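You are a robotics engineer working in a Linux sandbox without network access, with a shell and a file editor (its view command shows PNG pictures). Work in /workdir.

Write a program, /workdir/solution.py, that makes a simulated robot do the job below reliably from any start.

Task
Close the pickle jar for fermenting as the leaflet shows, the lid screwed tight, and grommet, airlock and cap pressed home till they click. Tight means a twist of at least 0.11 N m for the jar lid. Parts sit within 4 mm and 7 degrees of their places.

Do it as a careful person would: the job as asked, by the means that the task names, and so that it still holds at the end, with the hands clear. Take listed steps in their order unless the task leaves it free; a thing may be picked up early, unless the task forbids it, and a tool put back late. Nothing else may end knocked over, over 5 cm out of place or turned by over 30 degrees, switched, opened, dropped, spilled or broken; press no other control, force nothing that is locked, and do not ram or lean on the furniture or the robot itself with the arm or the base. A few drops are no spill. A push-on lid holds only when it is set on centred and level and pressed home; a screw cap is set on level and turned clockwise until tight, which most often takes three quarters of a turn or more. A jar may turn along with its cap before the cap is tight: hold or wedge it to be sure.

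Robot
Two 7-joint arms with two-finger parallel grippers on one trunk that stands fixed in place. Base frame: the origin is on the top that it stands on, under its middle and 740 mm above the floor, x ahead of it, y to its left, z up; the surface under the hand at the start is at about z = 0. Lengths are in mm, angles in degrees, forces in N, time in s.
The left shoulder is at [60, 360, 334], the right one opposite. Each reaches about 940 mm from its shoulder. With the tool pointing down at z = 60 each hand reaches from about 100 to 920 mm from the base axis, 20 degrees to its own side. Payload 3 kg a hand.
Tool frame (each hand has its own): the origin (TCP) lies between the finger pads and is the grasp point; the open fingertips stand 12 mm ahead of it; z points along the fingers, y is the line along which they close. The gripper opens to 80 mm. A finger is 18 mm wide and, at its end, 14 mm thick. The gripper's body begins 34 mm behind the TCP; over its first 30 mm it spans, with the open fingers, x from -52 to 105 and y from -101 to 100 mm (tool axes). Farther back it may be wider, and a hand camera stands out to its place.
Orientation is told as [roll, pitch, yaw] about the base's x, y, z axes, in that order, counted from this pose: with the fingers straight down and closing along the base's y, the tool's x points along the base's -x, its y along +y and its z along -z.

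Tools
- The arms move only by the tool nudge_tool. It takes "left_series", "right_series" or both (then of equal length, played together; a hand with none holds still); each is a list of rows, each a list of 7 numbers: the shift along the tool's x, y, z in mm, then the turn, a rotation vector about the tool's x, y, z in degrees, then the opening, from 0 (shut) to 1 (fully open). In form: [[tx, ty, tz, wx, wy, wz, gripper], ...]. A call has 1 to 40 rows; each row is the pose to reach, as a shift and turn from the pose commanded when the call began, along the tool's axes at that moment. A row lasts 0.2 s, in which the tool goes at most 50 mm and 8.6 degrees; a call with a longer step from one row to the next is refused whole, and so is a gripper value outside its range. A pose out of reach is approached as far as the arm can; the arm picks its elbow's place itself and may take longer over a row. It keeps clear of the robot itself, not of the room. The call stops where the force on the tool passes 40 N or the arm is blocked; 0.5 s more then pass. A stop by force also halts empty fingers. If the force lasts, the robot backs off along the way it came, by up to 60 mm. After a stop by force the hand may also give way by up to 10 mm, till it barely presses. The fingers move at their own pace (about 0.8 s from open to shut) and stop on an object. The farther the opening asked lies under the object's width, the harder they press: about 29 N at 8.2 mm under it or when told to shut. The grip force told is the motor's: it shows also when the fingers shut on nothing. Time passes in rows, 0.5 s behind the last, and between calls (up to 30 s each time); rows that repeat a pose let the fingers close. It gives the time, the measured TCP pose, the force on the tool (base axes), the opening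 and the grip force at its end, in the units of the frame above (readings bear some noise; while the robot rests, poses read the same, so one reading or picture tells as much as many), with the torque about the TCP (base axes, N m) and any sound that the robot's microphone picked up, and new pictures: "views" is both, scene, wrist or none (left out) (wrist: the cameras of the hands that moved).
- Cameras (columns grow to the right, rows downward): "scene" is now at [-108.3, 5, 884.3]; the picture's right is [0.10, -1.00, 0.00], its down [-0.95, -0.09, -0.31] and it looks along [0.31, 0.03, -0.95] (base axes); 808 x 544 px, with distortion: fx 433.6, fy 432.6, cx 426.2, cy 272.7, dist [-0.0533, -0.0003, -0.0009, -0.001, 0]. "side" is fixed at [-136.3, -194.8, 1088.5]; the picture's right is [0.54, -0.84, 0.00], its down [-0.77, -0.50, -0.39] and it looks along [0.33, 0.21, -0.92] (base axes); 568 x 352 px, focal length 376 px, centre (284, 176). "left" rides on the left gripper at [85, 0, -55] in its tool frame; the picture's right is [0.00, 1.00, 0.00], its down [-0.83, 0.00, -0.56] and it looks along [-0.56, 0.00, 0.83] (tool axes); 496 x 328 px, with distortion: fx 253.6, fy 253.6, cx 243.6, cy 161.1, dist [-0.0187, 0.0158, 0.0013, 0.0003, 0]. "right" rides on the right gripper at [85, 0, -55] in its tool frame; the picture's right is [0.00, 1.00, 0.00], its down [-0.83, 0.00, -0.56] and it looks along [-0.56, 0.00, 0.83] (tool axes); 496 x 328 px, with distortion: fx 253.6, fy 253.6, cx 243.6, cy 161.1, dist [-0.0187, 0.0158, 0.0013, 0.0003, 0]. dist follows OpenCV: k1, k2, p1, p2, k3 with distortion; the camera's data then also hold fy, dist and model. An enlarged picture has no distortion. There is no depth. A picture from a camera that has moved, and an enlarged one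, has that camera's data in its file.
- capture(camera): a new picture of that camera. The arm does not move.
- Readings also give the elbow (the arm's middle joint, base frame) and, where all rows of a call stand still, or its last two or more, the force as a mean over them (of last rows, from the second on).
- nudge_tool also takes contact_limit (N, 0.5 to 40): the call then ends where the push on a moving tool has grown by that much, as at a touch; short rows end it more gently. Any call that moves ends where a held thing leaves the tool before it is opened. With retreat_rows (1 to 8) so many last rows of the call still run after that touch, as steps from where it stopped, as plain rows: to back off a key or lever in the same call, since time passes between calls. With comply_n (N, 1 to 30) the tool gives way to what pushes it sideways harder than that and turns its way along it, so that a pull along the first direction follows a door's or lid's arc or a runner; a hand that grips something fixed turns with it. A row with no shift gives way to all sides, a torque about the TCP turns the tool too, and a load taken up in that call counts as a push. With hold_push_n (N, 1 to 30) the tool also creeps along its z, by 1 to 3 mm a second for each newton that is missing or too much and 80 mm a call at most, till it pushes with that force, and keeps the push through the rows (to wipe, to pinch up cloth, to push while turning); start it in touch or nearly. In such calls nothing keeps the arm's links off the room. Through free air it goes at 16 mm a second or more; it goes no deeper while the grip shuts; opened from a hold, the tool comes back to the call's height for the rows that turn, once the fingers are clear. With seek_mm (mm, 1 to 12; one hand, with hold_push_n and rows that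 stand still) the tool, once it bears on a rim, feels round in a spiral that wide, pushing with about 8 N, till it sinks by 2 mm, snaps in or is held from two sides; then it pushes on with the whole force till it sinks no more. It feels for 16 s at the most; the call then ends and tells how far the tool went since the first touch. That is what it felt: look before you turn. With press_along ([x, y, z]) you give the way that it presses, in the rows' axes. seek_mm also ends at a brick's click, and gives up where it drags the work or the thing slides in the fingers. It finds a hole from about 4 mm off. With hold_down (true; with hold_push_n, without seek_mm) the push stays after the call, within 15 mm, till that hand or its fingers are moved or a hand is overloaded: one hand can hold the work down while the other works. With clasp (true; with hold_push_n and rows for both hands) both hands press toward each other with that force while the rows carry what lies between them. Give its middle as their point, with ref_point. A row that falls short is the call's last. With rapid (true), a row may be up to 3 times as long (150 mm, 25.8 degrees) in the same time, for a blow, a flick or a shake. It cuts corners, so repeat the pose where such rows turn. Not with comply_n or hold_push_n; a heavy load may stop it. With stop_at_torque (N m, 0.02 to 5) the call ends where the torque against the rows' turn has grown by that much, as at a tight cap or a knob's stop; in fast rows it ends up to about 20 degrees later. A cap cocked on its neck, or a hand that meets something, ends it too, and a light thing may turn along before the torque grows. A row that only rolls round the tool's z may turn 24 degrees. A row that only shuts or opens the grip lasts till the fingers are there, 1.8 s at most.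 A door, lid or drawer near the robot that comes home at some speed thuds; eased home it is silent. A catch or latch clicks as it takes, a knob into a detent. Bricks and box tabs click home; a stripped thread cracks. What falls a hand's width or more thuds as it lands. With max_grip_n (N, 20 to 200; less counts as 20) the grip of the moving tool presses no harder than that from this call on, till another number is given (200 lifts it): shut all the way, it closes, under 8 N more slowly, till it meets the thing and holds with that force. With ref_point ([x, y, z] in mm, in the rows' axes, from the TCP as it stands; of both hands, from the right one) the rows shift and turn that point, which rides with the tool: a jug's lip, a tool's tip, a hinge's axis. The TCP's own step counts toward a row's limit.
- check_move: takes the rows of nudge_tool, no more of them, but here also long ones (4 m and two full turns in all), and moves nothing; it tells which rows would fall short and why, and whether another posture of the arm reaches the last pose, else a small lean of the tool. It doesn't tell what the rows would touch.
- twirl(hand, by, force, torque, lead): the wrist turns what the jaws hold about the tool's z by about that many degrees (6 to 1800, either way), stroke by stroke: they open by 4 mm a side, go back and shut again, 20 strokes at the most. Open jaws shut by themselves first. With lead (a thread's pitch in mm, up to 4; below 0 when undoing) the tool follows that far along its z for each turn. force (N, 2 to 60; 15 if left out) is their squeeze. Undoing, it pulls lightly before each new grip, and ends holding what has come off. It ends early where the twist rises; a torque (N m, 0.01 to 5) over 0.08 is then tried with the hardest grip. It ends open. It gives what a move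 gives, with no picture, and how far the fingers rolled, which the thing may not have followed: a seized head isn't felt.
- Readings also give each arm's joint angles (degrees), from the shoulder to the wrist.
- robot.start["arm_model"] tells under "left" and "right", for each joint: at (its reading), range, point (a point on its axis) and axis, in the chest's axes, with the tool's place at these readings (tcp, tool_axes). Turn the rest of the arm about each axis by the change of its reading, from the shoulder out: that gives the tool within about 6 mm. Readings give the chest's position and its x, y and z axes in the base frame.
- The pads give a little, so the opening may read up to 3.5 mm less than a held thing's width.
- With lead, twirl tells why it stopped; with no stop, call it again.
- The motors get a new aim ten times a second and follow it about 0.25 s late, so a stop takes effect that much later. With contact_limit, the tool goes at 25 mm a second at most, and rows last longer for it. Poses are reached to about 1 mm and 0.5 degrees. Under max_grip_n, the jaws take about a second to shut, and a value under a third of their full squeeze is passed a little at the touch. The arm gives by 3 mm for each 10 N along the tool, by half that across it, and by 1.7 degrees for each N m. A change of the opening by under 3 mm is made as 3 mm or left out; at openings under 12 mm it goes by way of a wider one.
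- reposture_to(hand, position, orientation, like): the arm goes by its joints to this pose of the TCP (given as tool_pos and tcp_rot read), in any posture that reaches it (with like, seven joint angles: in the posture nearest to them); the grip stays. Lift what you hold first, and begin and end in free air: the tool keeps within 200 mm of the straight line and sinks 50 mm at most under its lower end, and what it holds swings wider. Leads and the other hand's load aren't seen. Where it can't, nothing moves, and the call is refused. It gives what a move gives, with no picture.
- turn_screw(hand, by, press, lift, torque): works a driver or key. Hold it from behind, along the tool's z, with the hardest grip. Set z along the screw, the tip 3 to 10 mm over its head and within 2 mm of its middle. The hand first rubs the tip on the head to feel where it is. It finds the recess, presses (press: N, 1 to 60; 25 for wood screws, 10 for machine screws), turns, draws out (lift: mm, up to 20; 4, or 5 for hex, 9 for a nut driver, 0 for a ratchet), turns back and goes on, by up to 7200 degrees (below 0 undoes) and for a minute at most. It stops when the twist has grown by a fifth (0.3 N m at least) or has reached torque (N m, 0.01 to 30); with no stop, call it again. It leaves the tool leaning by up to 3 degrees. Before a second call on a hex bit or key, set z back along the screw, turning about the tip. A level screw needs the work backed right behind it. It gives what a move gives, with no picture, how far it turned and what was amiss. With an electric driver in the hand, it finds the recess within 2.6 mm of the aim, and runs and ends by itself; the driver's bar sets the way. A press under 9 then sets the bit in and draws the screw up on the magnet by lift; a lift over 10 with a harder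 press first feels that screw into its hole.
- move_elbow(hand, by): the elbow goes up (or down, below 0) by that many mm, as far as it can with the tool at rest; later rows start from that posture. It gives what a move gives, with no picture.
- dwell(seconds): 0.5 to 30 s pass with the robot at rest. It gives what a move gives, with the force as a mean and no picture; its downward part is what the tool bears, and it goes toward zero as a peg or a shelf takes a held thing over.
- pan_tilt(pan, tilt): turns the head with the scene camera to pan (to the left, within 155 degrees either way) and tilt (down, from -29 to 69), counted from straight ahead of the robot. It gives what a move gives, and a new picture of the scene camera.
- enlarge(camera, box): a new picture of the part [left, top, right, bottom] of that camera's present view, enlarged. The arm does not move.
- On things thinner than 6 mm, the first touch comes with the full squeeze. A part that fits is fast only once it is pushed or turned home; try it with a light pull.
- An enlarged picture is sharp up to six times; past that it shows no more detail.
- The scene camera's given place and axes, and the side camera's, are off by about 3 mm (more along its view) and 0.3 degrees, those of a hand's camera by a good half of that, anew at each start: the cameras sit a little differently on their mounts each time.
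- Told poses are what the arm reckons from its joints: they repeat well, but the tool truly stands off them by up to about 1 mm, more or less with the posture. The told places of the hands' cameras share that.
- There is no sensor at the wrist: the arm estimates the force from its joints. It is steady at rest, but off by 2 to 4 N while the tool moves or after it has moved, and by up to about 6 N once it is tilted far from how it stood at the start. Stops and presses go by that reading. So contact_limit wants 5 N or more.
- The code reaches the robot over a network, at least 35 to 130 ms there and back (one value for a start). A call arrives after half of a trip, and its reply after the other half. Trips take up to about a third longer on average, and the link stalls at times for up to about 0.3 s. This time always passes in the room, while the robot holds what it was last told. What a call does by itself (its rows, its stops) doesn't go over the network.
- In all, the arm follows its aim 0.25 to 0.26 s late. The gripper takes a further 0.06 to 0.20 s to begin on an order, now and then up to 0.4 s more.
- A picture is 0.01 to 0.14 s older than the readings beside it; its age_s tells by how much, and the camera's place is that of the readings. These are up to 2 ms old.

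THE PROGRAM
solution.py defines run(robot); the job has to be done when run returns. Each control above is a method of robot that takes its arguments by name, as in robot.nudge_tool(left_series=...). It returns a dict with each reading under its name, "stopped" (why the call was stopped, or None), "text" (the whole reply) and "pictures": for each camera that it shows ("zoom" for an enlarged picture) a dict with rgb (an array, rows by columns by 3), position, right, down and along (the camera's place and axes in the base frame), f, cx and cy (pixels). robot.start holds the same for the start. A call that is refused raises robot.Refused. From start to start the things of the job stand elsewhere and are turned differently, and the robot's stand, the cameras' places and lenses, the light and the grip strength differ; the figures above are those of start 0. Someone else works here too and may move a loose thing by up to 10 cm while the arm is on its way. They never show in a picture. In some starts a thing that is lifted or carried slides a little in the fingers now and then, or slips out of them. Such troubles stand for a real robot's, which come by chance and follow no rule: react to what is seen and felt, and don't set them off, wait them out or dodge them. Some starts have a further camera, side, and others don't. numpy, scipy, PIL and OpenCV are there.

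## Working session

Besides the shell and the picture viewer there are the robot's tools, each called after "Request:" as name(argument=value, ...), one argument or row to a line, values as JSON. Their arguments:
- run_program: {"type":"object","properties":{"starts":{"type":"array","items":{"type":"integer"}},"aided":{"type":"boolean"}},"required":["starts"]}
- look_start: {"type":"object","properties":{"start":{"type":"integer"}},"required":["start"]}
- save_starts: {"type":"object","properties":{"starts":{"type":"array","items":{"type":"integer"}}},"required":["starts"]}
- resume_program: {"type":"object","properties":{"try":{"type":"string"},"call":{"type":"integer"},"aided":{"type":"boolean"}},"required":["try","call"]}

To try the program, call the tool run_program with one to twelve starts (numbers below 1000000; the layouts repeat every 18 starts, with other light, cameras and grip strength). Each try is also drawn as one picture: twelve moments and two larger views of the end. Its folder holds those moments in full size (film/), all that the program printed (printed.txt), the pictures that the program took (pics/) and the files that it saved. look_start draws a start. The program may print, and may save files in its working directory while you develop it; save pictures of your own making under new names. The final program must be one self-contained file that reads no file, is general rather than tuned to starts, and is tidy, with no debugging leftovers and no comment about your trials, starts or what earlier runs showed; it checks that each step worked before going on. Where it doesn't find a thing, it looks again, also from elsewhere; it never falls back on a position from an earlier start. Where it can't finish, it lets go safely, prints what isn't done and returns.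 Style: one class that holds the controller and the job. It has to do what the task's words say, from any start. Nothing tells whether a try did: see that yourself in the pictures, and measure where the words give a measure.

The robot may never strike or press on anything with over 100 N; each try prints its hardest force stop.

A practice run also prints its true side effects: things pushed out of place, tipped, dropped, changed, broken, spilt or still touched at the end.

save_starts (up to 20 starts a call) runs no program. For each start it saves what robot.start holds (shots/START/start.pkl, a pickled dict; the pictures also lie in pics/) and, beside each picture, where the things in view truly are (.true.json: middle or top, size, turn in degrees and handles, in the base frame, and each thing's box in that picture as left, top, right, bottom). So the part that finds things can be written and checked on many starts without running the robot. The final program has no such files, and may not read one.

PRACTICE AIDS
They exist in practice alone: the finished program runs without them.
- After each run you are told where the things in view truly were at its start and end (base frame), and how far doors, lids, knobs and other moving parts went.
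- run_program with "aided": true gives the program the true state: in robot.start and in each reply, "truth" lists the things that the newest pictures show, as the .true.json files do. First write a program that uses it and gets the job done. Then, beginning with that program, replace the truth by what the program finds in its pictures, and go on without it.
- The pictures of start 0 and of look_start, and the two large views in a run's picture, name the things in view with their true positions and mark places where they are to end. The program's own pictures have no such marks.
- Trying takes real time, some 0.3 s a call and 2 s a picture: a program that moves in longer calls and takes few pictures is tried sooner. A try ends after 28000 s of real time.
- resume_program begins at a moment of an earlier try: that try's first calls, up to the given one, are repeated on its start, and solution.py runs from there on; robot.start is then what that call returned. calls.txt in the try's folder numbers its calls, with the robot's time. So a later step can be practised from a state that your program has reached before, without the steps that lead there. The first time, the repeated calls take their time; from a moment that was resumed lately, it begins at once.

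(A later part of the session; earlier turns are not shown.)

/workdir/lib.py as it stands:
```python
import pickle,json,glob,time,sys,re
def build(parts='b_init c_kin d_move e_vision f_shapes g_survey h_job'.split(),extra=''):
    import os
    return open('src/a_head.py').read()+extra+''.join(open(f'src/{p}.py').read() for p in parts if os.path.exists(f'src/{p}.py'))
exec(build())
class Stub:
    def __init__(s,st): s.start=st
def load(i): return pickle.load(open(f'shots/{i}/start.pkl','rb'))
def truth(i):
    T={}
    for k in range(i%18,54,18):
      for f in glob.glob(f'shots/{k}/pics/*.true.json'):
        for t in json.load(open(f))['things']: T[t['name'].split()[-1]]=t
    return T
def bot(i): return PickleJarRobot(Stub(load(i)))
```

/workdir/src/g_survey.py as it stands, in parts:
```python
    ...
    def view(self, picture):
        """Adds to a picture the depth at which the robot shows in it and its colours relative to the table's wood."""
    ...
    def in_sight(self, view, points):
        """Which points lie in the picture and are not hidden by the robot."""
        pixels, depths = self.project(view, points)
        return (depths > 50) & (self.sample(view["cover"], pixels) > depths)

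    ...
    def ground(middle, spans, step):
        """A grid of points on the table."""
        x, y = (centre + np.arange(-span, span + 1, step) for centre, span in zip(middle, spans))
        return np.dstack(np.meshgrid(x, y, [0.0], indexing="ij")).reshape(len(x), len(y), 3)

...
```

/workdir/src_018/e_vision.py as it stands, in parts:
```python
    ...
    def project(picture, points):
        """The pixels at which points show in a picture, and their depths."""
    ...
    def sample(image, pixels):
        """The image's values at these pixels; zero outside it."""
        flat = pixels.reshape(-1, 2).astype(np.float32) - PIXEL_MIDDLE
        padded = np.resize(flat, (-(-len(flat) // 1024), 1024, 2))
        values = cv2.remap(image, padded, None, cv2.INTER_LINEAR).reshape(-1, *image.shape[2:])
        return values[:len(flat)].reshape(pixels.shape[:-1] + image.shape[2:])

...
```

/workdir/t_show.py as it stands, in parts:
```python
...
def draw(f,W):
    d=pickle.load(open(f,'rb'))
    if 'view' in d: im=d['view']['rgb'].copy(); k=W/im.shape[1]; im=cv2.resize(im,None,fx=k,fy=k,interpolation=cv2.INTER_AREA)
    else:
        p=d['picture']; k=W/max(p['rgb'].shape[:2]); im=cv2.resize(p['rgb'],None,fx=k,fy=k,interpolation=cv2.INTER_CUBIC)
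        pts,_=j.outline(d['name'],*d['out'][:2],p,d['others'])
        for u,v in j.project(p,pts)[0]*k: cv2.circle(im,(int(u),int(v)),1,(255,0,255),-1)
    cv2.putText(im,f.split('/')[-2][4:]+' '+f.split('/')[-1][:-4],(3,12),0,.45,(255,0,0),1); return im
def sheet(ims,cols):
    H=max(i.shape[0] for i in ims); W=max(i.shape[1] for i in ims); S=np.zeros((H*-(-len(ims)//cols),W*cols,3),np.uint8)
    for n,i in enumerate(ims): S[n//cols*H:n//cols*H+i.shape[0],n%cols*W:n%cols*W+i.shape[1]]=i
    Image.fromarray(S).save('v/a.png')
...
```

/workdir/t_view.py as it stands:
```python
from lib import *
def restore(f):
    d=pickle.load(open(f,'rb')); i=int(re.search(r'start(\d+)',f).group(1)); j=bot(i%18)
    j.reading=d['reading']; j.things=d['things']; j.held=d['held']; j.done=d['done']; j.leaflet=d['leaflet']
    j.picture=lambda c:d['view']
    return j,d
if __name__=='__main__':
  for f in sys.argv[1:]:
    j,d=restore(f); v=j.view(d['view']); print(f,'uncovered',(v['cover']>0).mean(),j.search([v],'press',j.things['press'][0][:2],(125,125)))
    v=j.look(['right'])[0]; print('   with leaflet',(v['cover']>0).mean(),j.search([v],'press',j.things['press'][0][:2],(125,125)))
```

```bash
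cd /workdir
cut -c1-200 runs/020_start51/log.txt | grep -v nudge | head -70
```

```text
== survey
   6.2 repos l [382.6, 477.6, 763.5] [0.1, -0.1, 19.9] F [-0.9, 0.6, -1.4] Mz 0.12 w 80.0 0.1   
  11.1 repos r [269.1, -229.1, 467.6] [0.2, 33.9, 0.2] F [0.2, 3.0, -3.4] Mz 0.31 w 80.0 0.1   
   plan ('right', 'park', 20.0, 'room', 74, [-105.0, 48.7, 142.7, 131.7, -0.3, 112.3, 53.6])
  16.8 repos r [269.1, 230.4, 467.4] [-0.1, 34.0, 0.0] F [-0.1, 2.1, -2.5] Mz 0.28 w 80.0 0.0   
   plan ('right', 'park', 20.0, 'room', 28, [18.6, 38.3, 66.3, 69.2, -1.0, 99.1, 81.1])
   search jar 4 [144.0, -20.0, 0.0] 0.31 err [-6.0, 0.0, 0.0] tilt 0
   search jar 4 [148.0, -20.0, 0.0] 0.31 err [-2.0, 0.0, 0.0] tilt 0
   search lid 4 [64.0, 168.0, 0.0] 0.67 err [-3.0, 1.0, 0.0] tilt 0
   search weight 4 [144.0, -188.0, 0.0] 0.69 err [-2.0, -2.0, -0.5] tilt 0
   search press 4 [192.0, 96.0, 0.0] 0.60 err [3.0, 0.0, 0.0] tilt 0
   search cap 4 [32.5, -182.5, 0.0] 0.69 err [-0.5, -4.5, -0.5] tilt 0
   search bell 4 [187.5, 187.5, 0.0] 0.44 err [1.5, -0.5, -0.5] tilt 0
   search grommet 4 [267.5, -72.5, 19.0] 0.62 err [-0.5, -3.5, -0.5] tilt 0
   search airlock 4 [260.0, -130.0, 8.0] 0.38 err [0.0, 0.0, 0.0] tilt 0
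  23.6 repos r [382.5, -477.8, 763.9] [-0.1, 0.0, -19.9] F [-0.7, 0.8, -0.3] Mz 0.13 w 80.0 0.0   
  26.7 repos l [489.1, 261.6, 467.0] [0.0, 34.0, -0.1] F [-0.6, 0.8, -0.6] Mz 0.2 w 80.0 0.1   
   plan ('left', 'park', 20.0, 'room', 56, [-69.8, 10.4, 85.8, 95.2, 0.2, 116.6, 19.1])
   search jar 7 [144.0, -24.0, 0.0] 0.30 err [-6.0, -4.0, 0.0] tilt 0
   search jar 7 [144.0, -24.0, 0.0] 0.30 err [-6.0, -4.0, 0.0] tilt 0
   search lid 7 [64.0, 164.0, 0.0] 0.68 err [-3.0, -3.0, 0.0] tilt 0
   search weight 7 [144.0, -188.0, 0.0] 0.69 err [-2.0, -2.0, -0.5] tilt 0
   search press 7 [192.0, 96.0, 0.0] 0.62 err [3.0, 0.0, 0.0] tilt 0
   search cap 7 [32.5, -182.5, 0.0] 0.70 err [-0.5, -4.5, -0.5] tilt 0
   search bell 7 [187.5, 187.5, 0.0] 0.40 err [1.5, -0.5, -0.5] tilt 0
   search grommet 7 [267.5, -72.5, 19.0] 0.60 err [-0.5, -3.5, -0.5] tilt 0
   search airlock 7 [260.0, -130.0, 8.0] 0.35 err [0.0, 0.0, 0.0] tilt 0
  35.4 repos l [382.8, 478.0, 763.2] [0.1, 0.0, 19.8] F [0.4, 0.4, -1.6] Mz 0.06 w 80.0 0.1   
  38.5 repos r [489.2, -259.1, 467.4] [0.0, 34.0, -0.1] F [0.1, 2.6, -3.2] Mz 0.43 w 80.0 0.1   
   plan ('right', 'park', 20.0, 'room', 55, [-69.3, 10.6, 85.8, 95.1, 0.2, 116.6, 19.5])
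   search jar 10 [144.0, -24.0, 0.0] 0.30 err [-6.0, -4.0, 0.0] tilt 0
   search jar 10 [144.0, -24.0, 0.0] 0.30 err [-6.0, -4.0, 0.0] tilt 0
   search lid 10 [64.0, 164.0, 0.0] 0.69 err [-3.0, -3.0, 0.0] tilt 0
   search weight 10 [144.0, -188.0, 0.0] 0.69 err [-2.0, -2.0, -0.5] tilt 0
   search press 10 [192.0, 96.0, 0.0] 0.59 err [3.0, 0.0, 0.0] tilt 0
   search cap 10 [32.5, -182.5, 0.0] 0.71 err [-0.5, -4.5, -0.5] tilt 0
   search bell 10 [187.5, 187.5, 0.0] 0.37 err [1.5, -0.5, -0.5] tilt 0
   search grommet 10 [267.5, -72.5, 19.0] 0.61 err [-0.5, -3.5, -0.5] tilt 0
   search airlock 10 [260.0, -130.0, 8.0] 0.32 err [0.0, 0.0, 0.0] tilt 0
  47.1 repos r [369.0, 1.3, 467.1] [-0.2, 33.9, 0.1] F [-0.6, 1.4, -2.7] Mz 0.16 w 80.0 0.1   
   plan ('right', 'park', 20.0, 'room', 59, [-41.3, 28.1, 97.4, 98.6, 1.6, 103.0, 61.6])
   search jar 13 [144.0, -24.0, 0.0] 0.31 err [-6.0, -4.0, 0.0] tilt 0
   search jar 13 [144.0, -24.0, 0.0] 0.31 err [-6.0, -4.0, 0.0] tilt 0
   search lid 13 [64.0, 164.0, 0.0] 0.65 err [-3.0, -3.0, 0.0] tilt 0
   search weight 13 [144.0, -188.0, 0.0] 0.70 err [-2.0, -2.0, -0.5] tilt 0
   search press 13 [192.0, 96.0, 0.0] 0.58 err [3.0, 0.0, 0.0] tilt 0
   search cap 13 [32.5, -182.5, 0.0] 0.72 err [-0.5, -4.5, -0.5] tilt 0
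   search bell 13 [187.5, 187.5, 0.0] 0.36 err [1.5, -0.5, -0.5] tilt 0
   search grommet 13 [267.5, -72.5, 19.0] 0.60 err [-0.5, -3.5, -0.5] tilt 0
   search airlock 13 [260.0, -132.5, 8.0] 0.29 err [0.0, -2.5, 0.0] tilt 0
  58.8 repos r [383.2, -477.7, 763.3] [0.1, -0.1, -20.1] F [0.4, 1.0, -1.2] Mz 0.0 w 80.0 0.1   
  63.8 repos l [339.0, 481.0, 467.5] [0.3, 34.0, 0.0] F [-0.3, -0.6, -1.1] Mz 0.06 w 80.0 0.1   
   plan ('left', 'park', 20.0, 'room', 62, [104.6, 37.6, -135.7, 122.1, 2.8, 113.0, -43.1])
   search jar 16 [144.0, -24.0, 0.0] 0.31 err [-6.0, -4.0, 0.0] tilt 0
   search jar 16 [144.0, -24.0, 0.0] 0.31 err [-6.0, -4.0, 0.0] tilt 0
   search lid 16 [64.0, 164.0, 0.0] 0.66 err [-3.0, -3.0, 0.0] tilt 0
   search weight 16 [144.0, -188.0, 0.0] 0.70 err [-2.0, -2.0, -0.5] tilt 0
   search press 16 [192.0, 96.0, 0.0] 0.58 err [3.0, 0.0, 0.0] tilt 0
   search cap 16 [32.5, -182.5, 0.0] 0.72 err [-0.5, -4.5, -0.5] tilt 0
   search bell 16 [187.5, 187.5, 0.0] 0.35 err [1.5, -0.5, -0.5] tilt 0
   search grommet 16 [267.5, -72.5, 19.0] 0.60 err [-0.5, -3.5, -0.5] tilt 0
   search airlock 16 [260.0, -132.5, 8.0] 0.29 err [0.0, -2.5, 0.0] tilt 0
!! survey Trouble('not found: bell, airlock')
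```

```bash
cd /workdir; awk '/== pick_up bell/,/!! pick_up/' runs/020_start40/log.txt | cut -c1-190 | head -40; echo ------; awk '/== pick_up airlock/,/!! pick_up/' runs/020_start47/log.txt | cut -c1-190 | head -30
```

```text
== pick_up bell
 120.0 nudge l [310.1, -252.8, 400.3] [-0.1, 0.0, -179.7] F [-0.1, 0.6, -0.9] Mz -0.01 w 79.8 0.1   
 124.4 repos l [119.3, 699.0, 762.6] [0.1, -0.1, 80.0] F [0.1, 0.0, -0.2] Mz -0.03 w 79.8 0.1   
 128.7 repos r [142.3, 215.9, 399.8] [-0.2, -31.9, 70.0] F [0.9, 0.8, -0.5] Mz 0.06 w 80.1 0.1   
   check ["right hand would fall short: row 2, 3 (row 2: the arm would meet the robot's body; short by 12.0 mm and 0.0 de"]
 130.4 repos l [-57.9, 682.9, 762.8] [0.1, -0.1, 110.0] F [0.2, 0.0, -1.2] Mz 0.05 w 79.8 0.0   
 131.2 repos r [142.4, 216.3, 400.1] [-0.2, -31.9, 70.0] F [1.6, 1.0, 0.7] Mz -0.02 w 80.1 0.2   
   check ["right hand would fall short: row 2, 3 (row 2: the arm would meet the robot's body; short by 12.0 mm and 0.0 de"]
 132.9 repos l [120.4, 698.1, 762.3] [0.1, -0.1, 80.2] F [-1.4, 1.0, -0.2] Mz -0.06 w 79.8 0.1   
 136.3 repos r [383.0, -477.8, 763.0] [0.0, 0.1, -19.9] F [2.5, 0.9, -1.6] Mz -0.14 w 80.1 0.1   
 139.6 repos r [142.7, 216.2, 400.2] [-0.1, -31.9, 70.0] F [2.8, 2.1, -0.4] Mz -0.03 w 80.1 0.0   
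   check ["right hand would fall short: row 2, 3 (row 2: the arm would meet the robot's body; short by 12.0 mm and 0.0 de"]
 141.4 repos l [-58.0, 683.5, 762.6] [0.1, -0.1, 110.0] F [1.4, 0.6, -0.8] Mz -0.05 w 79.8 0.2   
 144.6 repos r [382.1, -477.8, 764.1] [-0.1, 0.0, -20.0] F [0.6, -0.2, -0.6] Mz -0.23 w 80.1 0.0   
 148.1 repos r [142.3, 216.7, 399.8] [-0.1, -32.2, 70.0] F [1.6, 0.8, 0.3] Mz 0.06 w 80.1 0.1   
   check ["right hand would fall short: row 2, 3 (row 2: the arm would meet the robot's body; short by 7.0 mm and 0.0 deg"]
   plan None
 150.9 repos r [141.6, 214.0, 400.0] [0.0, -32.3, 69.9] F [0.6, 1.9, 0.8] Mz -0.08 w 80.1 0.1   
   plan ('right', 'park', 110.0, 'room', 8, [42.8, -13.1, 38.8, 131.4, 2.6, 27.6, 11.2])
 152.2 nudge r [141.6, 214.0, 399.8] [0.0, -32.2, 69.9] F [0.3, 1.7, 0.8] Mz -0.08 w 42.0 0.2  {'max_grip_n': 200} 
 155.4 nudge r [30.8, 211.8, 110.7] [0.0, -31.8, 70.2] F [0.2, 0.7, -0.3] Mz -0.1 w 42.0 0.0   
   search bell 1 [-2.5, 230.0, 0.0] 0.36 err [6.5, 1.0, -0.5] tilt 0
   FIT031 bell [38.9, 226.5, 0.0] moved [-1.1, -11.0, 0.0] lean 0.0 q 0.12 err [54.9, -1.5, -0.5] tilt 0
   search bell 1 [-32.5, 227.5, 0.0] 0.38 err [-0.5, 2.5, -0.5] tilt 6
!! pick_up Trouble('the bell does not stand where it was seen')
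------
== pick_up airlock
  72.5 nudge r [352.9, 13.5, 400.6] [0.1, 0.1, 149.9] F [0.8, 0.6, -0.2] Mz -0.06 w 79.6 0.0   
  74.6 repos r [347.6, -137.7, 400.1] [0.0, -0.3, 79.8] F [-0.2, 1.5, -0.7] Mz 0.11 w 79.6 0.0   
   plan ('right', 'park', 20.0, 'room', 36, [37.7, -35.4, 0.0, 142.2, 0.0, 73.2, -42.3])
  76.0 nudge r [347.7, -137.6, 400.0] [0.0, -0.2, 80.0] F [-0.2, 1.5, -0.7] Mz 0.12 w 51.8 0.1  {'max_grip_n': 200} 
  78.8 nudge r [347.5, -138.3, 145.8] [0.1, 0.0, 80.0] F [1.0, 0.3, 0.8] Mz 0.1 w 51.8 0.0   
   search grommet 1 [349.5, -19.5, 19.0] 0.65 err [-2.5, -32.5, 18.5] tilt 59
  85.7 nudge r [346.2, -136.7, 400.5] [0.1, 0.0, 80.0] F [-0.3, 2.0, -0.3] Mz -0.03 w 51.8 0.0   
  86.5 repos r [347.6, -137.6, 400.1] [0.1, 0.0, 80.0] F [-0.4, 2.0, -0.1] Mz 0.0 w 51.8 0.0   
   plan ('right', 'park', 20.0, 'room', 36, [37.7, -35.4, 0.0, 142.2, 0.0, 73.2, -42.3])
  87.5 nudge r [347.5, -137.5, 400.1] [0.1, 0.0, 80.0] F [-0.4, 1.9, -0.2] Mz -0.01 w 51.8 0.1  {'max_grip_n': 200} 
   search grommet 1 [352.0, 0.5, 19.0] 0.69 err [0.0, -12.5, 18.5] tilt 59
  93.1 repos r [347.6, -137.5, 400.1] [0.1, 0.0, 80.0] F [-0.4, 2.0, -0.2] Mz -0.01 w 51.8 0.1   
   plan ('right', 'park', 20.0, 'room', 36, [37.7, -35.4, 0.0, 142.2, 0.0, 73.2, -42.3])
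  94.1 nudge r [347.6, -137.5, 400.1] [0.1, 0.0, 80.0] F [-0.4, 1.9, -0.3] Mz -0.01 w 51.8 0.0  {'max_grip_n': 200} 
  96.9 nudge r [348.4, -137.9, 145.8] [0.1, 0.0, 80.0] F [0.3, 1.3, 0.5] Mz 0.03 w 51.8 0.0   
   search grommet 1 [349.5, -19.5, 19.0] 0.65 err [-2.5, -32.5, 18.5] tilt 59
 104.1 nudge r [345.5, -137.5, 400.0] [0.1, 0.0, 80.0] F [0.7, 0.5, 0.0] Mz -0.1 w 51.8 0.0   
 104.9 repos r [347.6, -137.7, 400.0] [0.1, 0.0, 80.0] F [0.8, 1.4, -0.7] Mz 0.03 w 51.8 0.1   
   plan ('right', 'park', 20.0, 'room', 36, [37.7, -35.4, 0.0, 142.2, 0.0, 73.2, -42.3])
 105.9 nudge r [347.5, -137.6, 400.0] [0.1, 0.0, 80.0] F [0.7, 1.4, -0.7] Mz 0.03 w 51.8 0.1  {'max_grip_n': 200} 
   search grommet 1 [352.0, 0.5, 19.0] 0.68 err [0.0, -12.5, 18.5] tilt 59
 111.3 repos r [347.5, -137.6, 400.0] [0.1, 0.0, 80.0] F [0.6, 1.4, -0.6] Mz 0.03 w 51.8 0.1   
   plan ('right', 'park', 20.0, 'room', 36, [37.7, -35.4, 0.0, 142.2, 0.0, 73.2, -42.3])
 112.3 nudge r [347.5, -137.6, 400.0] [0.1, 0.0, 80.0] F [0.7, 1.4, -0.8] Mz 0.02 w 51.8 0.1  {'max_grip_n': 200} 
 115.1 nudge r [347.8, -136.7, 145.6] [0.1, 0.0, 80.0] F [-0.2, 0.6, 0.5] Mz 0.1 w 51.8 0.1   
   search grommet 1 [349.5, -19.5, 19.0] 0.66 err [-2.5, -32.5, 18.5] tilt 59
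!! pick_up Trouble('the airlock does not stand where it was seen')
```

```bash
cd /workdir; grep -n -B6 -A3 "passed its limit" runs/020_start42/log.txt | cut -c1-250 | head -24; echo; awk '/== pick_up cap/,/!! pick_up/' runs/020_start42/log.txt | cut -c1-200 | tail -14; ls runs/020_start51/*.pkl | head -5
```

```text
60-  87.7 nudge l [232.6, -167.6, 399.4] [-0.1, -0.1, -120.1] F [0.3, 0.3, -1.7] Mz -0.12 w 40.8 0.1   
61-  88.9 nudge l [232.4, -167.3, 399.4] [-0.1, -0.1, -120.1] F [0.0, 0.0, -1.9] Mz -0.11 w 79.9 0.1  {'max_grip_n': 200} 
62-  94.6 repos l [383.1, 478.1, 763.0] [-0.1, -0.1, 19.9] F [0.6, -0.3, -0.7] Mz -0.1 w 79.9 0.1   
63-  96.8 repos r [647.0, -254.1, 399.8] [0.0, 0.2, 60.2] F [-0.8, 0.7, 0.3] Mz 0.02 w 79.9 0.1   
64-   plan ('right', 'park', 20.0, 'room', 39, [10.2, 6.4, 0.0, 100.4, 0.0, 73.2, -49.8])
65-  97.7 nudge r [647.2, -254.2, 400.1] [0.0, 0.1, 60.0] F [-0.7, 0.6, -0.1] Mz 0.06 w 79.9 0.0  {'max_grip_n': 200} 
66: 100.1 nudge r [647.3, -253.5, 202.2] [-0.1, 0.1, 60.0] F [0.8, -1.0, -1.2] Mz 0.31 w 79.9 0.0 [8, 17, 2, 116, -1, 47, -49]  [': the force on the tool passed its limit at 40 N (the readings are from after the stop); the commanded pose is']
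67-Traceback (most recent call last):
68-  File "solution.py", line 1360, in run
69-    h=p['hand']; j.grip(h,80); j.look([h]); j.descend(h,p['hover'],p['axes']); y0=j.reading[h+'_tcp_rot'][2]; j.look([h])
70-                                            ~~~~~~~~~^^^^^^^^^^^^^^^^^^^^^^^^
71-  File "solution.py", line 467, in descend
72-    self.move(hand, place, axes, **options)
73-    ~~~~~~~~~^^^^^^^^^^^^^^^^^^^^^^^^^^^^^^
74-  File "solution.py", line 388, in move
75-    raise Trouble(f"the {hand} hand was stopped on its way: {stopped}")
76:<run_path>.Trouble: the right hand was stopped on its way: stopped in row 9 (right hand): the force on the tool passed its limit at 40 N (the readings are from after the stop); the commanded pose is now the measured one
77-
78-== pick_up bell
79- 105.7 nudge r [647.3, -254.1, 400.5] [0.0, 0.1, 60.0] F [0.3, -1.1, 0.2] Mz -0.2 w 79.9 0.1   

 150.2 nudge r [294.5, 227.5, 400.2] [0.1, 0.2, 119.7] F [0.4, -0.3, -1.7] Mz -0.01 w 79.7 0.0   
 156.3 repos r [-58.2, -683.2, 763.0] [-0.1, -0.1, -110.0] F [1.1, -1.4, -1.4] Mz -0.08 w 79.7 0.0   
 159.1 repos l [106.2, -214.2, 399.6] [0.1, -14.8, -140.1] F [2.1, 0.4, -1.3] Mz -0.17 w 79.9 0.1   
   plan ('left', 'park', 110.0, 'room', 7, [27.1, -3.1, 53.7, 113.0, 17.4, 62.1, -66.3])
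 160.4 nudge l [106.6, -214.2, 399.6] [0.1, -14.9, -140.0] F [2.0, 0.4, -1.2] Mz -0.17 w 57.8 0.0  {'max_grip_n': 200} 
 163.5 nudge l [106.7, -214.1, 85.3] [0.1, -14.9, -140.0] F [0.2, 0.1, 1.8] Mz 0.05 w 57.8 0.0   
   FIT040 cap [101.3, -221.8, 0.0] moved [1.3, -1.8, 0.0] lean 0.0 q 0.65 err [0.3, 0.2, -0.5] tilt 0
 164.9 nudge l [101.1, -221.8, 43.1] [0.0, -15.3, -140.2] F [0.4, 0.9, -0.1] Mz 0.01 w 57.8 0.1   
 165.7 nudge l [101.3, -221.6, 43.0] [0.0, -15.3, -140.1] F [0.4, 0.8, -0.2] Mz 0.0 w 57.8 0.1   
 166.4 nudge l [101.3, -221.5, 43.0] [0.0, -15.3, -140.1] F [0.3, 0.8, -0.2] Mz 0.0 w 57.8 0.0   
 167.2 nudge l [101.3, -221.6, 43.0] [0.0, -15.3, -140.1] F [0.4, 0.8, -0.2] Mz 0.0 w 57.8 0.0   
   FIT041 cap [101.1, -222.1, 0.0] moved [-0.1, -0.3, 0.0] lean 0.0 q 0.56 err [0.1, -0.1, -0.5] tilt 0
 168.4 nudge l [101.1, -221.2, 40.3] [0.0, -15.3, -140.1] F [-0.5, 0.7, 0.9] Mz 0.08 w 57.8 0.1  {'contact_limit': 8} ["left hand out of reach, approached as far as the arm can: row 2 (row 2: the arm 
!! pick_up Trouble('the fingers met something above the cap: None')
runs/020_start51/view001.pkl
runs/020_start51/view002.pkl
runs/020_start51/view003.pkl
runs/020_start51/view004.pkl
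runs/020_start51/view005.pkl
```

```bash
cd /workdir; cat t_find.py t_show.py; ls runs/020_start51/pics | head -30
```

```text
from lib import *
from multiprocessing import Pool
def views_of(f,start=True):
    i=int(re.search(r'start(\d+)',f).group(1)); j=bot(i); st=j.reading; V=[]
    for h in HANDS: j.calibrate(h,st['pictures'][h])
    if start:
        for c,p in st['pictures'].items():
            if c!='side': V.append(j.view(j.mounted(c,p) if c in HANDS else p))
    for c,p,r in pickle.load(open(f,'rb')):
        j.reading=r; V.append(j.view(j.mounted(c,p) if c in HANDS else p))
    return i,j,[v for v in V if v is not None]
def one(f):
    i,j,V=views_of(f); T=truth(i); t0=time.time()
    L,s=j.search_leaflet(V); t=T.get('leaflet',dict(centre=(0,0),yaw=0))
    out='%3d leaf %.2f (%4.0f %4.0f %3.0f)|'%(i,s,L[0]-t['centre'][0],L[1]-t['centre'][1],(L[2]-t['yaw']+90)%180-90)
    if s>0.6:
        j.leaflet=L
        for v in V: j.cover_leaflet(v)
    for n in SLICES:
        p,s=j.search(V,n); g,S=j.dbg; tp=np.array(T[n]['centre'][:2])
        far=np.linalg.norm(g[...,:2]-tp,axis=-1)>SLICES[n][0]+25
        out+=' %s %2.0f %.2f/%.2f'%(n[:3],np.linalg.norm(p[:2]-tp),S[~far].max(),S[far].max())
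        j.things[n]=(p,UP)
        for v in V: j.cover_thing(v,n,p,UP)
    return out+' %.1fs'%(time.time()-t0)
if __name__=='__main__':
    print('\n'.join(Pool(2).map(one,sorted(glob.glob(sys.argv[1] if len(sys.argv)>1 else 'runs/016_start*/views.pkl')))))
# usage: t_show.py cols width files... ; draws fit overlays or plain views to v/a.png
from lib import *
from PIL import Image
j=bot(0)
def draw(f,W):
    d=pickle.load(open(f,'rb'))
    if 'view' in d: im=d['view']['rgb'].copy(); k=W/im.shape[1]; im=cv2.resize(im,None,fx=k,fy=k,interpolation=cv2.INTER_AREA)
    else:
        p=d['picture']; k=W/max(p['rgb'].shape[:2]); im=cv2.resize(p['rgb'],None,fx=k,fy=k,interpolation=cv2.INTER_CUBIC)
        pts,_=j.outline(d['name'],*d['out'][:2],p,d['others'])
        for u,v in j.project(p,pts)[0]*k: cv2.circle(im,(int(u),int(v)),1,(255,0,255),-1)
    cv2.putText(im,f.split('/')[-2][4:]+' '+f.split('/')[-1][:-4],(3,12),0,.45,(255,0,0),1); return im
def sheet(ims,cols):
    H=max(i.shape[0] for i in ims); W=max(i.shape[1] for i in ims); S=np.zeros((H*-(-len(ims)//cols),W*cols,3),np.uint8)
    for n,i in enumerate(ims): S[n//cols*H:n//cols*H+i.shape[0],n%cols*W:n%cols*W+i.shape[1]]=i
    Image.fromarray(S).save('v/a.png')
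if __name__=='__main__': sheet([draw(f,int(sys.argv[2])) for f in sys.argv[3:]],int(sys.argv[1]))
000_left.json
000_left.png
000_right.json
000_right.png
000_scene.json
000_scene.png
000_side.json
000_side.png
008_right.json
008_right.png
012_right.json
012_right.png
013_scene.json
013_scene.png
014_side.json
014_side.png
019_left.json
019_left.png
020_scene.json
020_scene.png
021_side.json
021_side.png
026_right.json
026_right.png
027_scene.json
027_scene.png
028_side.json
028_side.png
032_right.json
032_right.png
```

```bash
cd /workdir; ls runs/020_start42/*.pkl | xargs -n1 basename | tr '\n' ' '; python3 - <<'E'
from t_show import *
from PIL import Image
ims=[np.array(Image.open(f).convert('RGB').resize((640,430))) for f in ('runs/020_start42/pics/000_scene.png','runs/020_start51/pics/000_scene.png')]
fs=sorted(glob.glob('runs/020_start42/view*.pkl'))
for f in fs:
    d=pickle.load(open(f,'rb'))
    if 97<d['reading']['time']<99: ims.append(draw(f,640))
ims.append(draw('runs/020_start51/view002.pkl',640))
sheet(ims,2)
E
```

```text
drop_bell_0.pkl drop_bell_1.pkl drop_grommet_0.pkl drop_grommet_1.pkl fit007_grommet.pkl fit008_grommet.pkl fit009_grommet.pkl fit019_airlock.pkl fit020_airlock.pkl fit021_airlock.pkl fit028_bell.pkl fit029_bell.pkl fit030_bell.pkl fit040_cap.pkl fit041_cap.pkl view001.pkl view002.pkl view003.pkl view004.pkl view005.pkl view006.pkl view010.pkl view011.pkl view012.pkl view013.pkl view014.pkl view015.pkl view016.pkl view017.pkl view018.pkl view022.pkl view023.pkl view024.pkl view025.pkl view026.pkl view027.pkl view031.pkl view032.pkl view033.pkl view034.pkl view035.pkl view036.pkl view037.pkl view038.pkl view039.pkl view042.pkl view043.pkl view044.pkl view045.pkl 
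```

View /workdir/v/a.png

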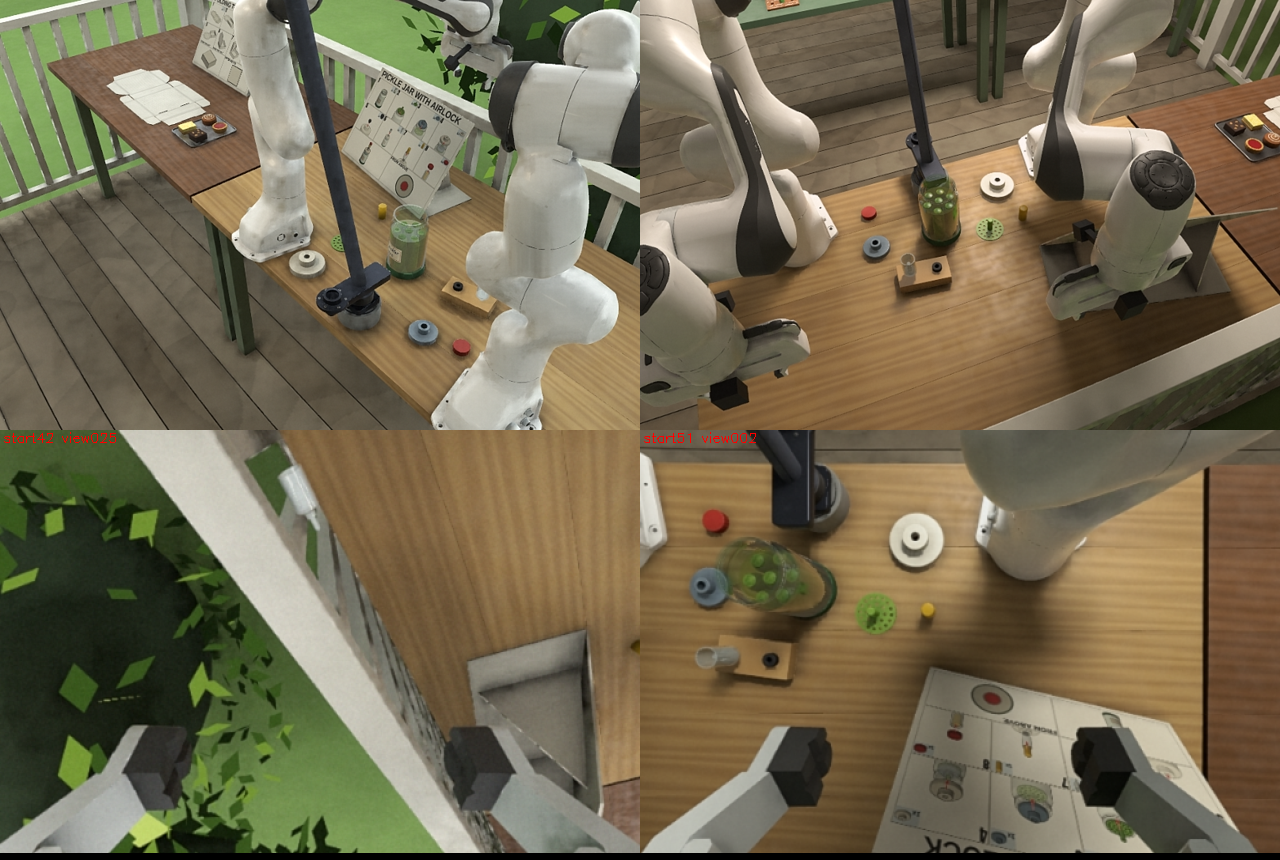

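```bash
cd /workdir; cat > t_table.py <<'E'
from t_view import *
from t_show import sheet
ims=[]
for D in sorted(glob.glob('runs/019_start*'))+sorted(glob.glob('runs/020_start*')):
    fs=sorted(glob.glob(D+'/view*.pkl'))[:4]; acc=0; wt=1e-3
    for f in fs:
        j,d=restore(f); v=j.view(d['view']); g=j.ground((300,0),(560,900),8)
        s=j.in_sight(v,g)[...,None]*(3 if 'hand' in v else .3); acc=acc+s*j.sample(v['rgb'],j.project(v,g)[0]); wt=wt+s
    im=np.ascontiguousarray((acc/wt).astype(np.uint8)[::-1,::-1])
    for x in (0,650): im[int((860-x)/8),::3]=(255,0,255)
    cv2.putText(im,D[-2:]+'/%d'%(int(D[-2:])%18),(3,12),0,.45,(255,0,0),1); ims.append(im)
sheet(ims,6)
E
python3 t_table.py && echo ok
```

```text
ok
```

View /workdir/v/a.png

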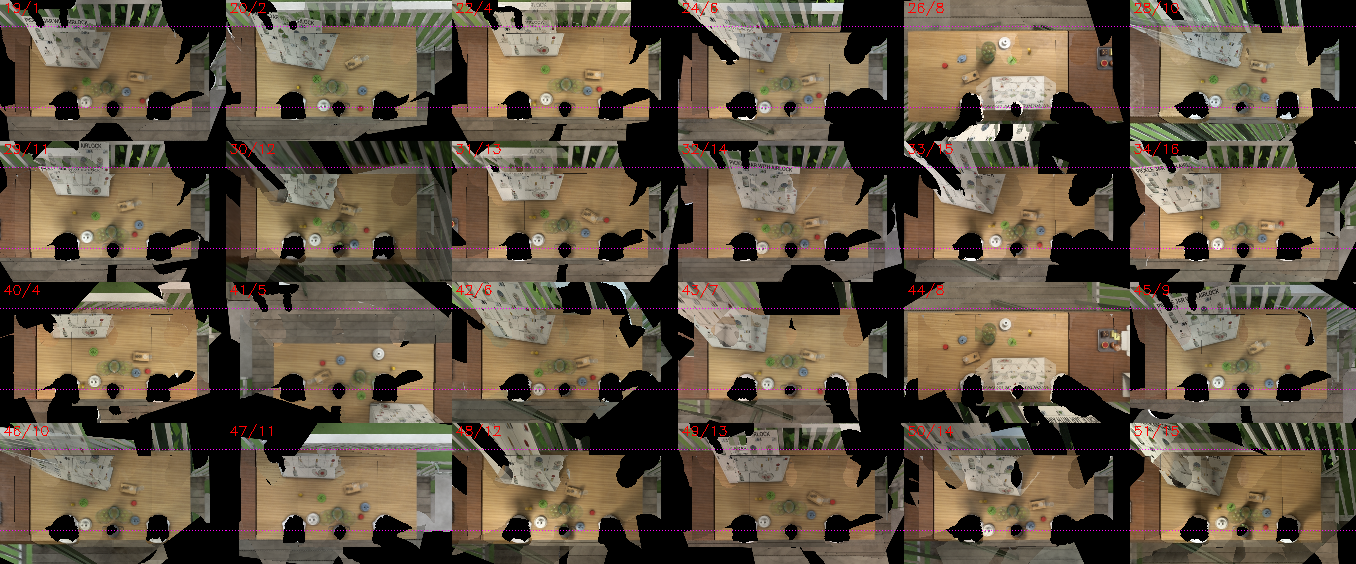

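```bash
cd /workdir; ls runs/020_start42 | grep -v pkl; grep -n -i "check_move\|out of reach" runs/020_start42/calls.txt | tail -4 | cut -c1-400; sed -n '112,126p' runs/020_start42/calls.txt | cut -c1-260; grep -h "out of reach" runs/019_*/log.txt runs/020_*/log.txt | cut -c1-330 | head -8
```

```text
calls.txt
film
film.png
log.txt
pics
printed.txt
solution.py
118:118 159.2 s check_move
124:124 163.9 s check_move
134:134 177.7 s check_move
137:137 183.8 s check_move
112 144.8 s nudge_tool
113 144.9 s capture
114 144.9 s enlarge
115 150.2 s nudge_tool
116 156.3 s reposture_to
117 159.1 s reposture_to
118 159.2 s check_move
119 160.4 s nudge_tool
120 160.4 s capture
121 163.5 s nudge_tool
122 163.6 s capture
123 163.7 s enlarge
124 163.9 s check_move
125 164.9 s nudge_tool
126 165.7 s nudge_tool
 270.1 nudge l [379.4, -145.7, 391.4] [0.5, 51.8, -89.6] F [-0.1, 0.3, -0.2] Mz 0.0 w 40.1 46.9  ['left hand out of reach, approached as far as the arm can: row 9 (row 9: the arm is stretched; short by 9.0 mm ']
 357.0 nudge l [375.5, -149.1, 53.9] [0.2, 73.9, -105.0] F [-1.8, -0.1, -2.3] Mz -0.09 w 40.1 46.2 {'contact_limit': 8} ['left hand out of reach, approached as far as the arm can: row 1 (row 1: the arm is stretched; short by 5.0 mm ', 'hardest press of base, trunk or arm so far: 122 N']
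 168.4 nudge l [101.1, -221.2, 40.3] [0.0, -15.3, -140.1] F [-0.5, 0.7, 0.9] Mz 0.08 w 57.8 0.1  {'contact_limit': 8} ["left hand out of reach, approached as far as the arm can: row 2 (row 2: the arm would meet the robot's body; s"]
```

```bash
cd /workdir; python3 - <<'E'
from t_show import *
ims=[]
for f in sorted(glob.glob('runs/020_*/drop_*.pkl')):
    d=pickle.load(open(f,'rb')); t=d['truth'][d['name']]
    if t['tilt']<5 and not(d['name']=='grommet' and t['centre'][2]>33): continue
    im=d['picture']['rgb']; k=220/max(im.shape[:2]); im=cv2.resize(im,None,fx=k,fy=k,interpolation=cv2.INTER_AREA)
    cv2.putText(im,f[14:16]+' %d'%t['tilt'],(3,12),0,.45,(255,0,0),1); ims.append(im)
print(t,len(ims)); sheet(ims,6)
E
```

```text
{'name': 'rubber grommet', 'centre': [205.0, -136.0, 29.0], 'size': [23.0, 22.0, 19.0], 'yaw': -87.0, 'tilt': 0, 'foot_top_z': [19.0, 38.0]} 24
```

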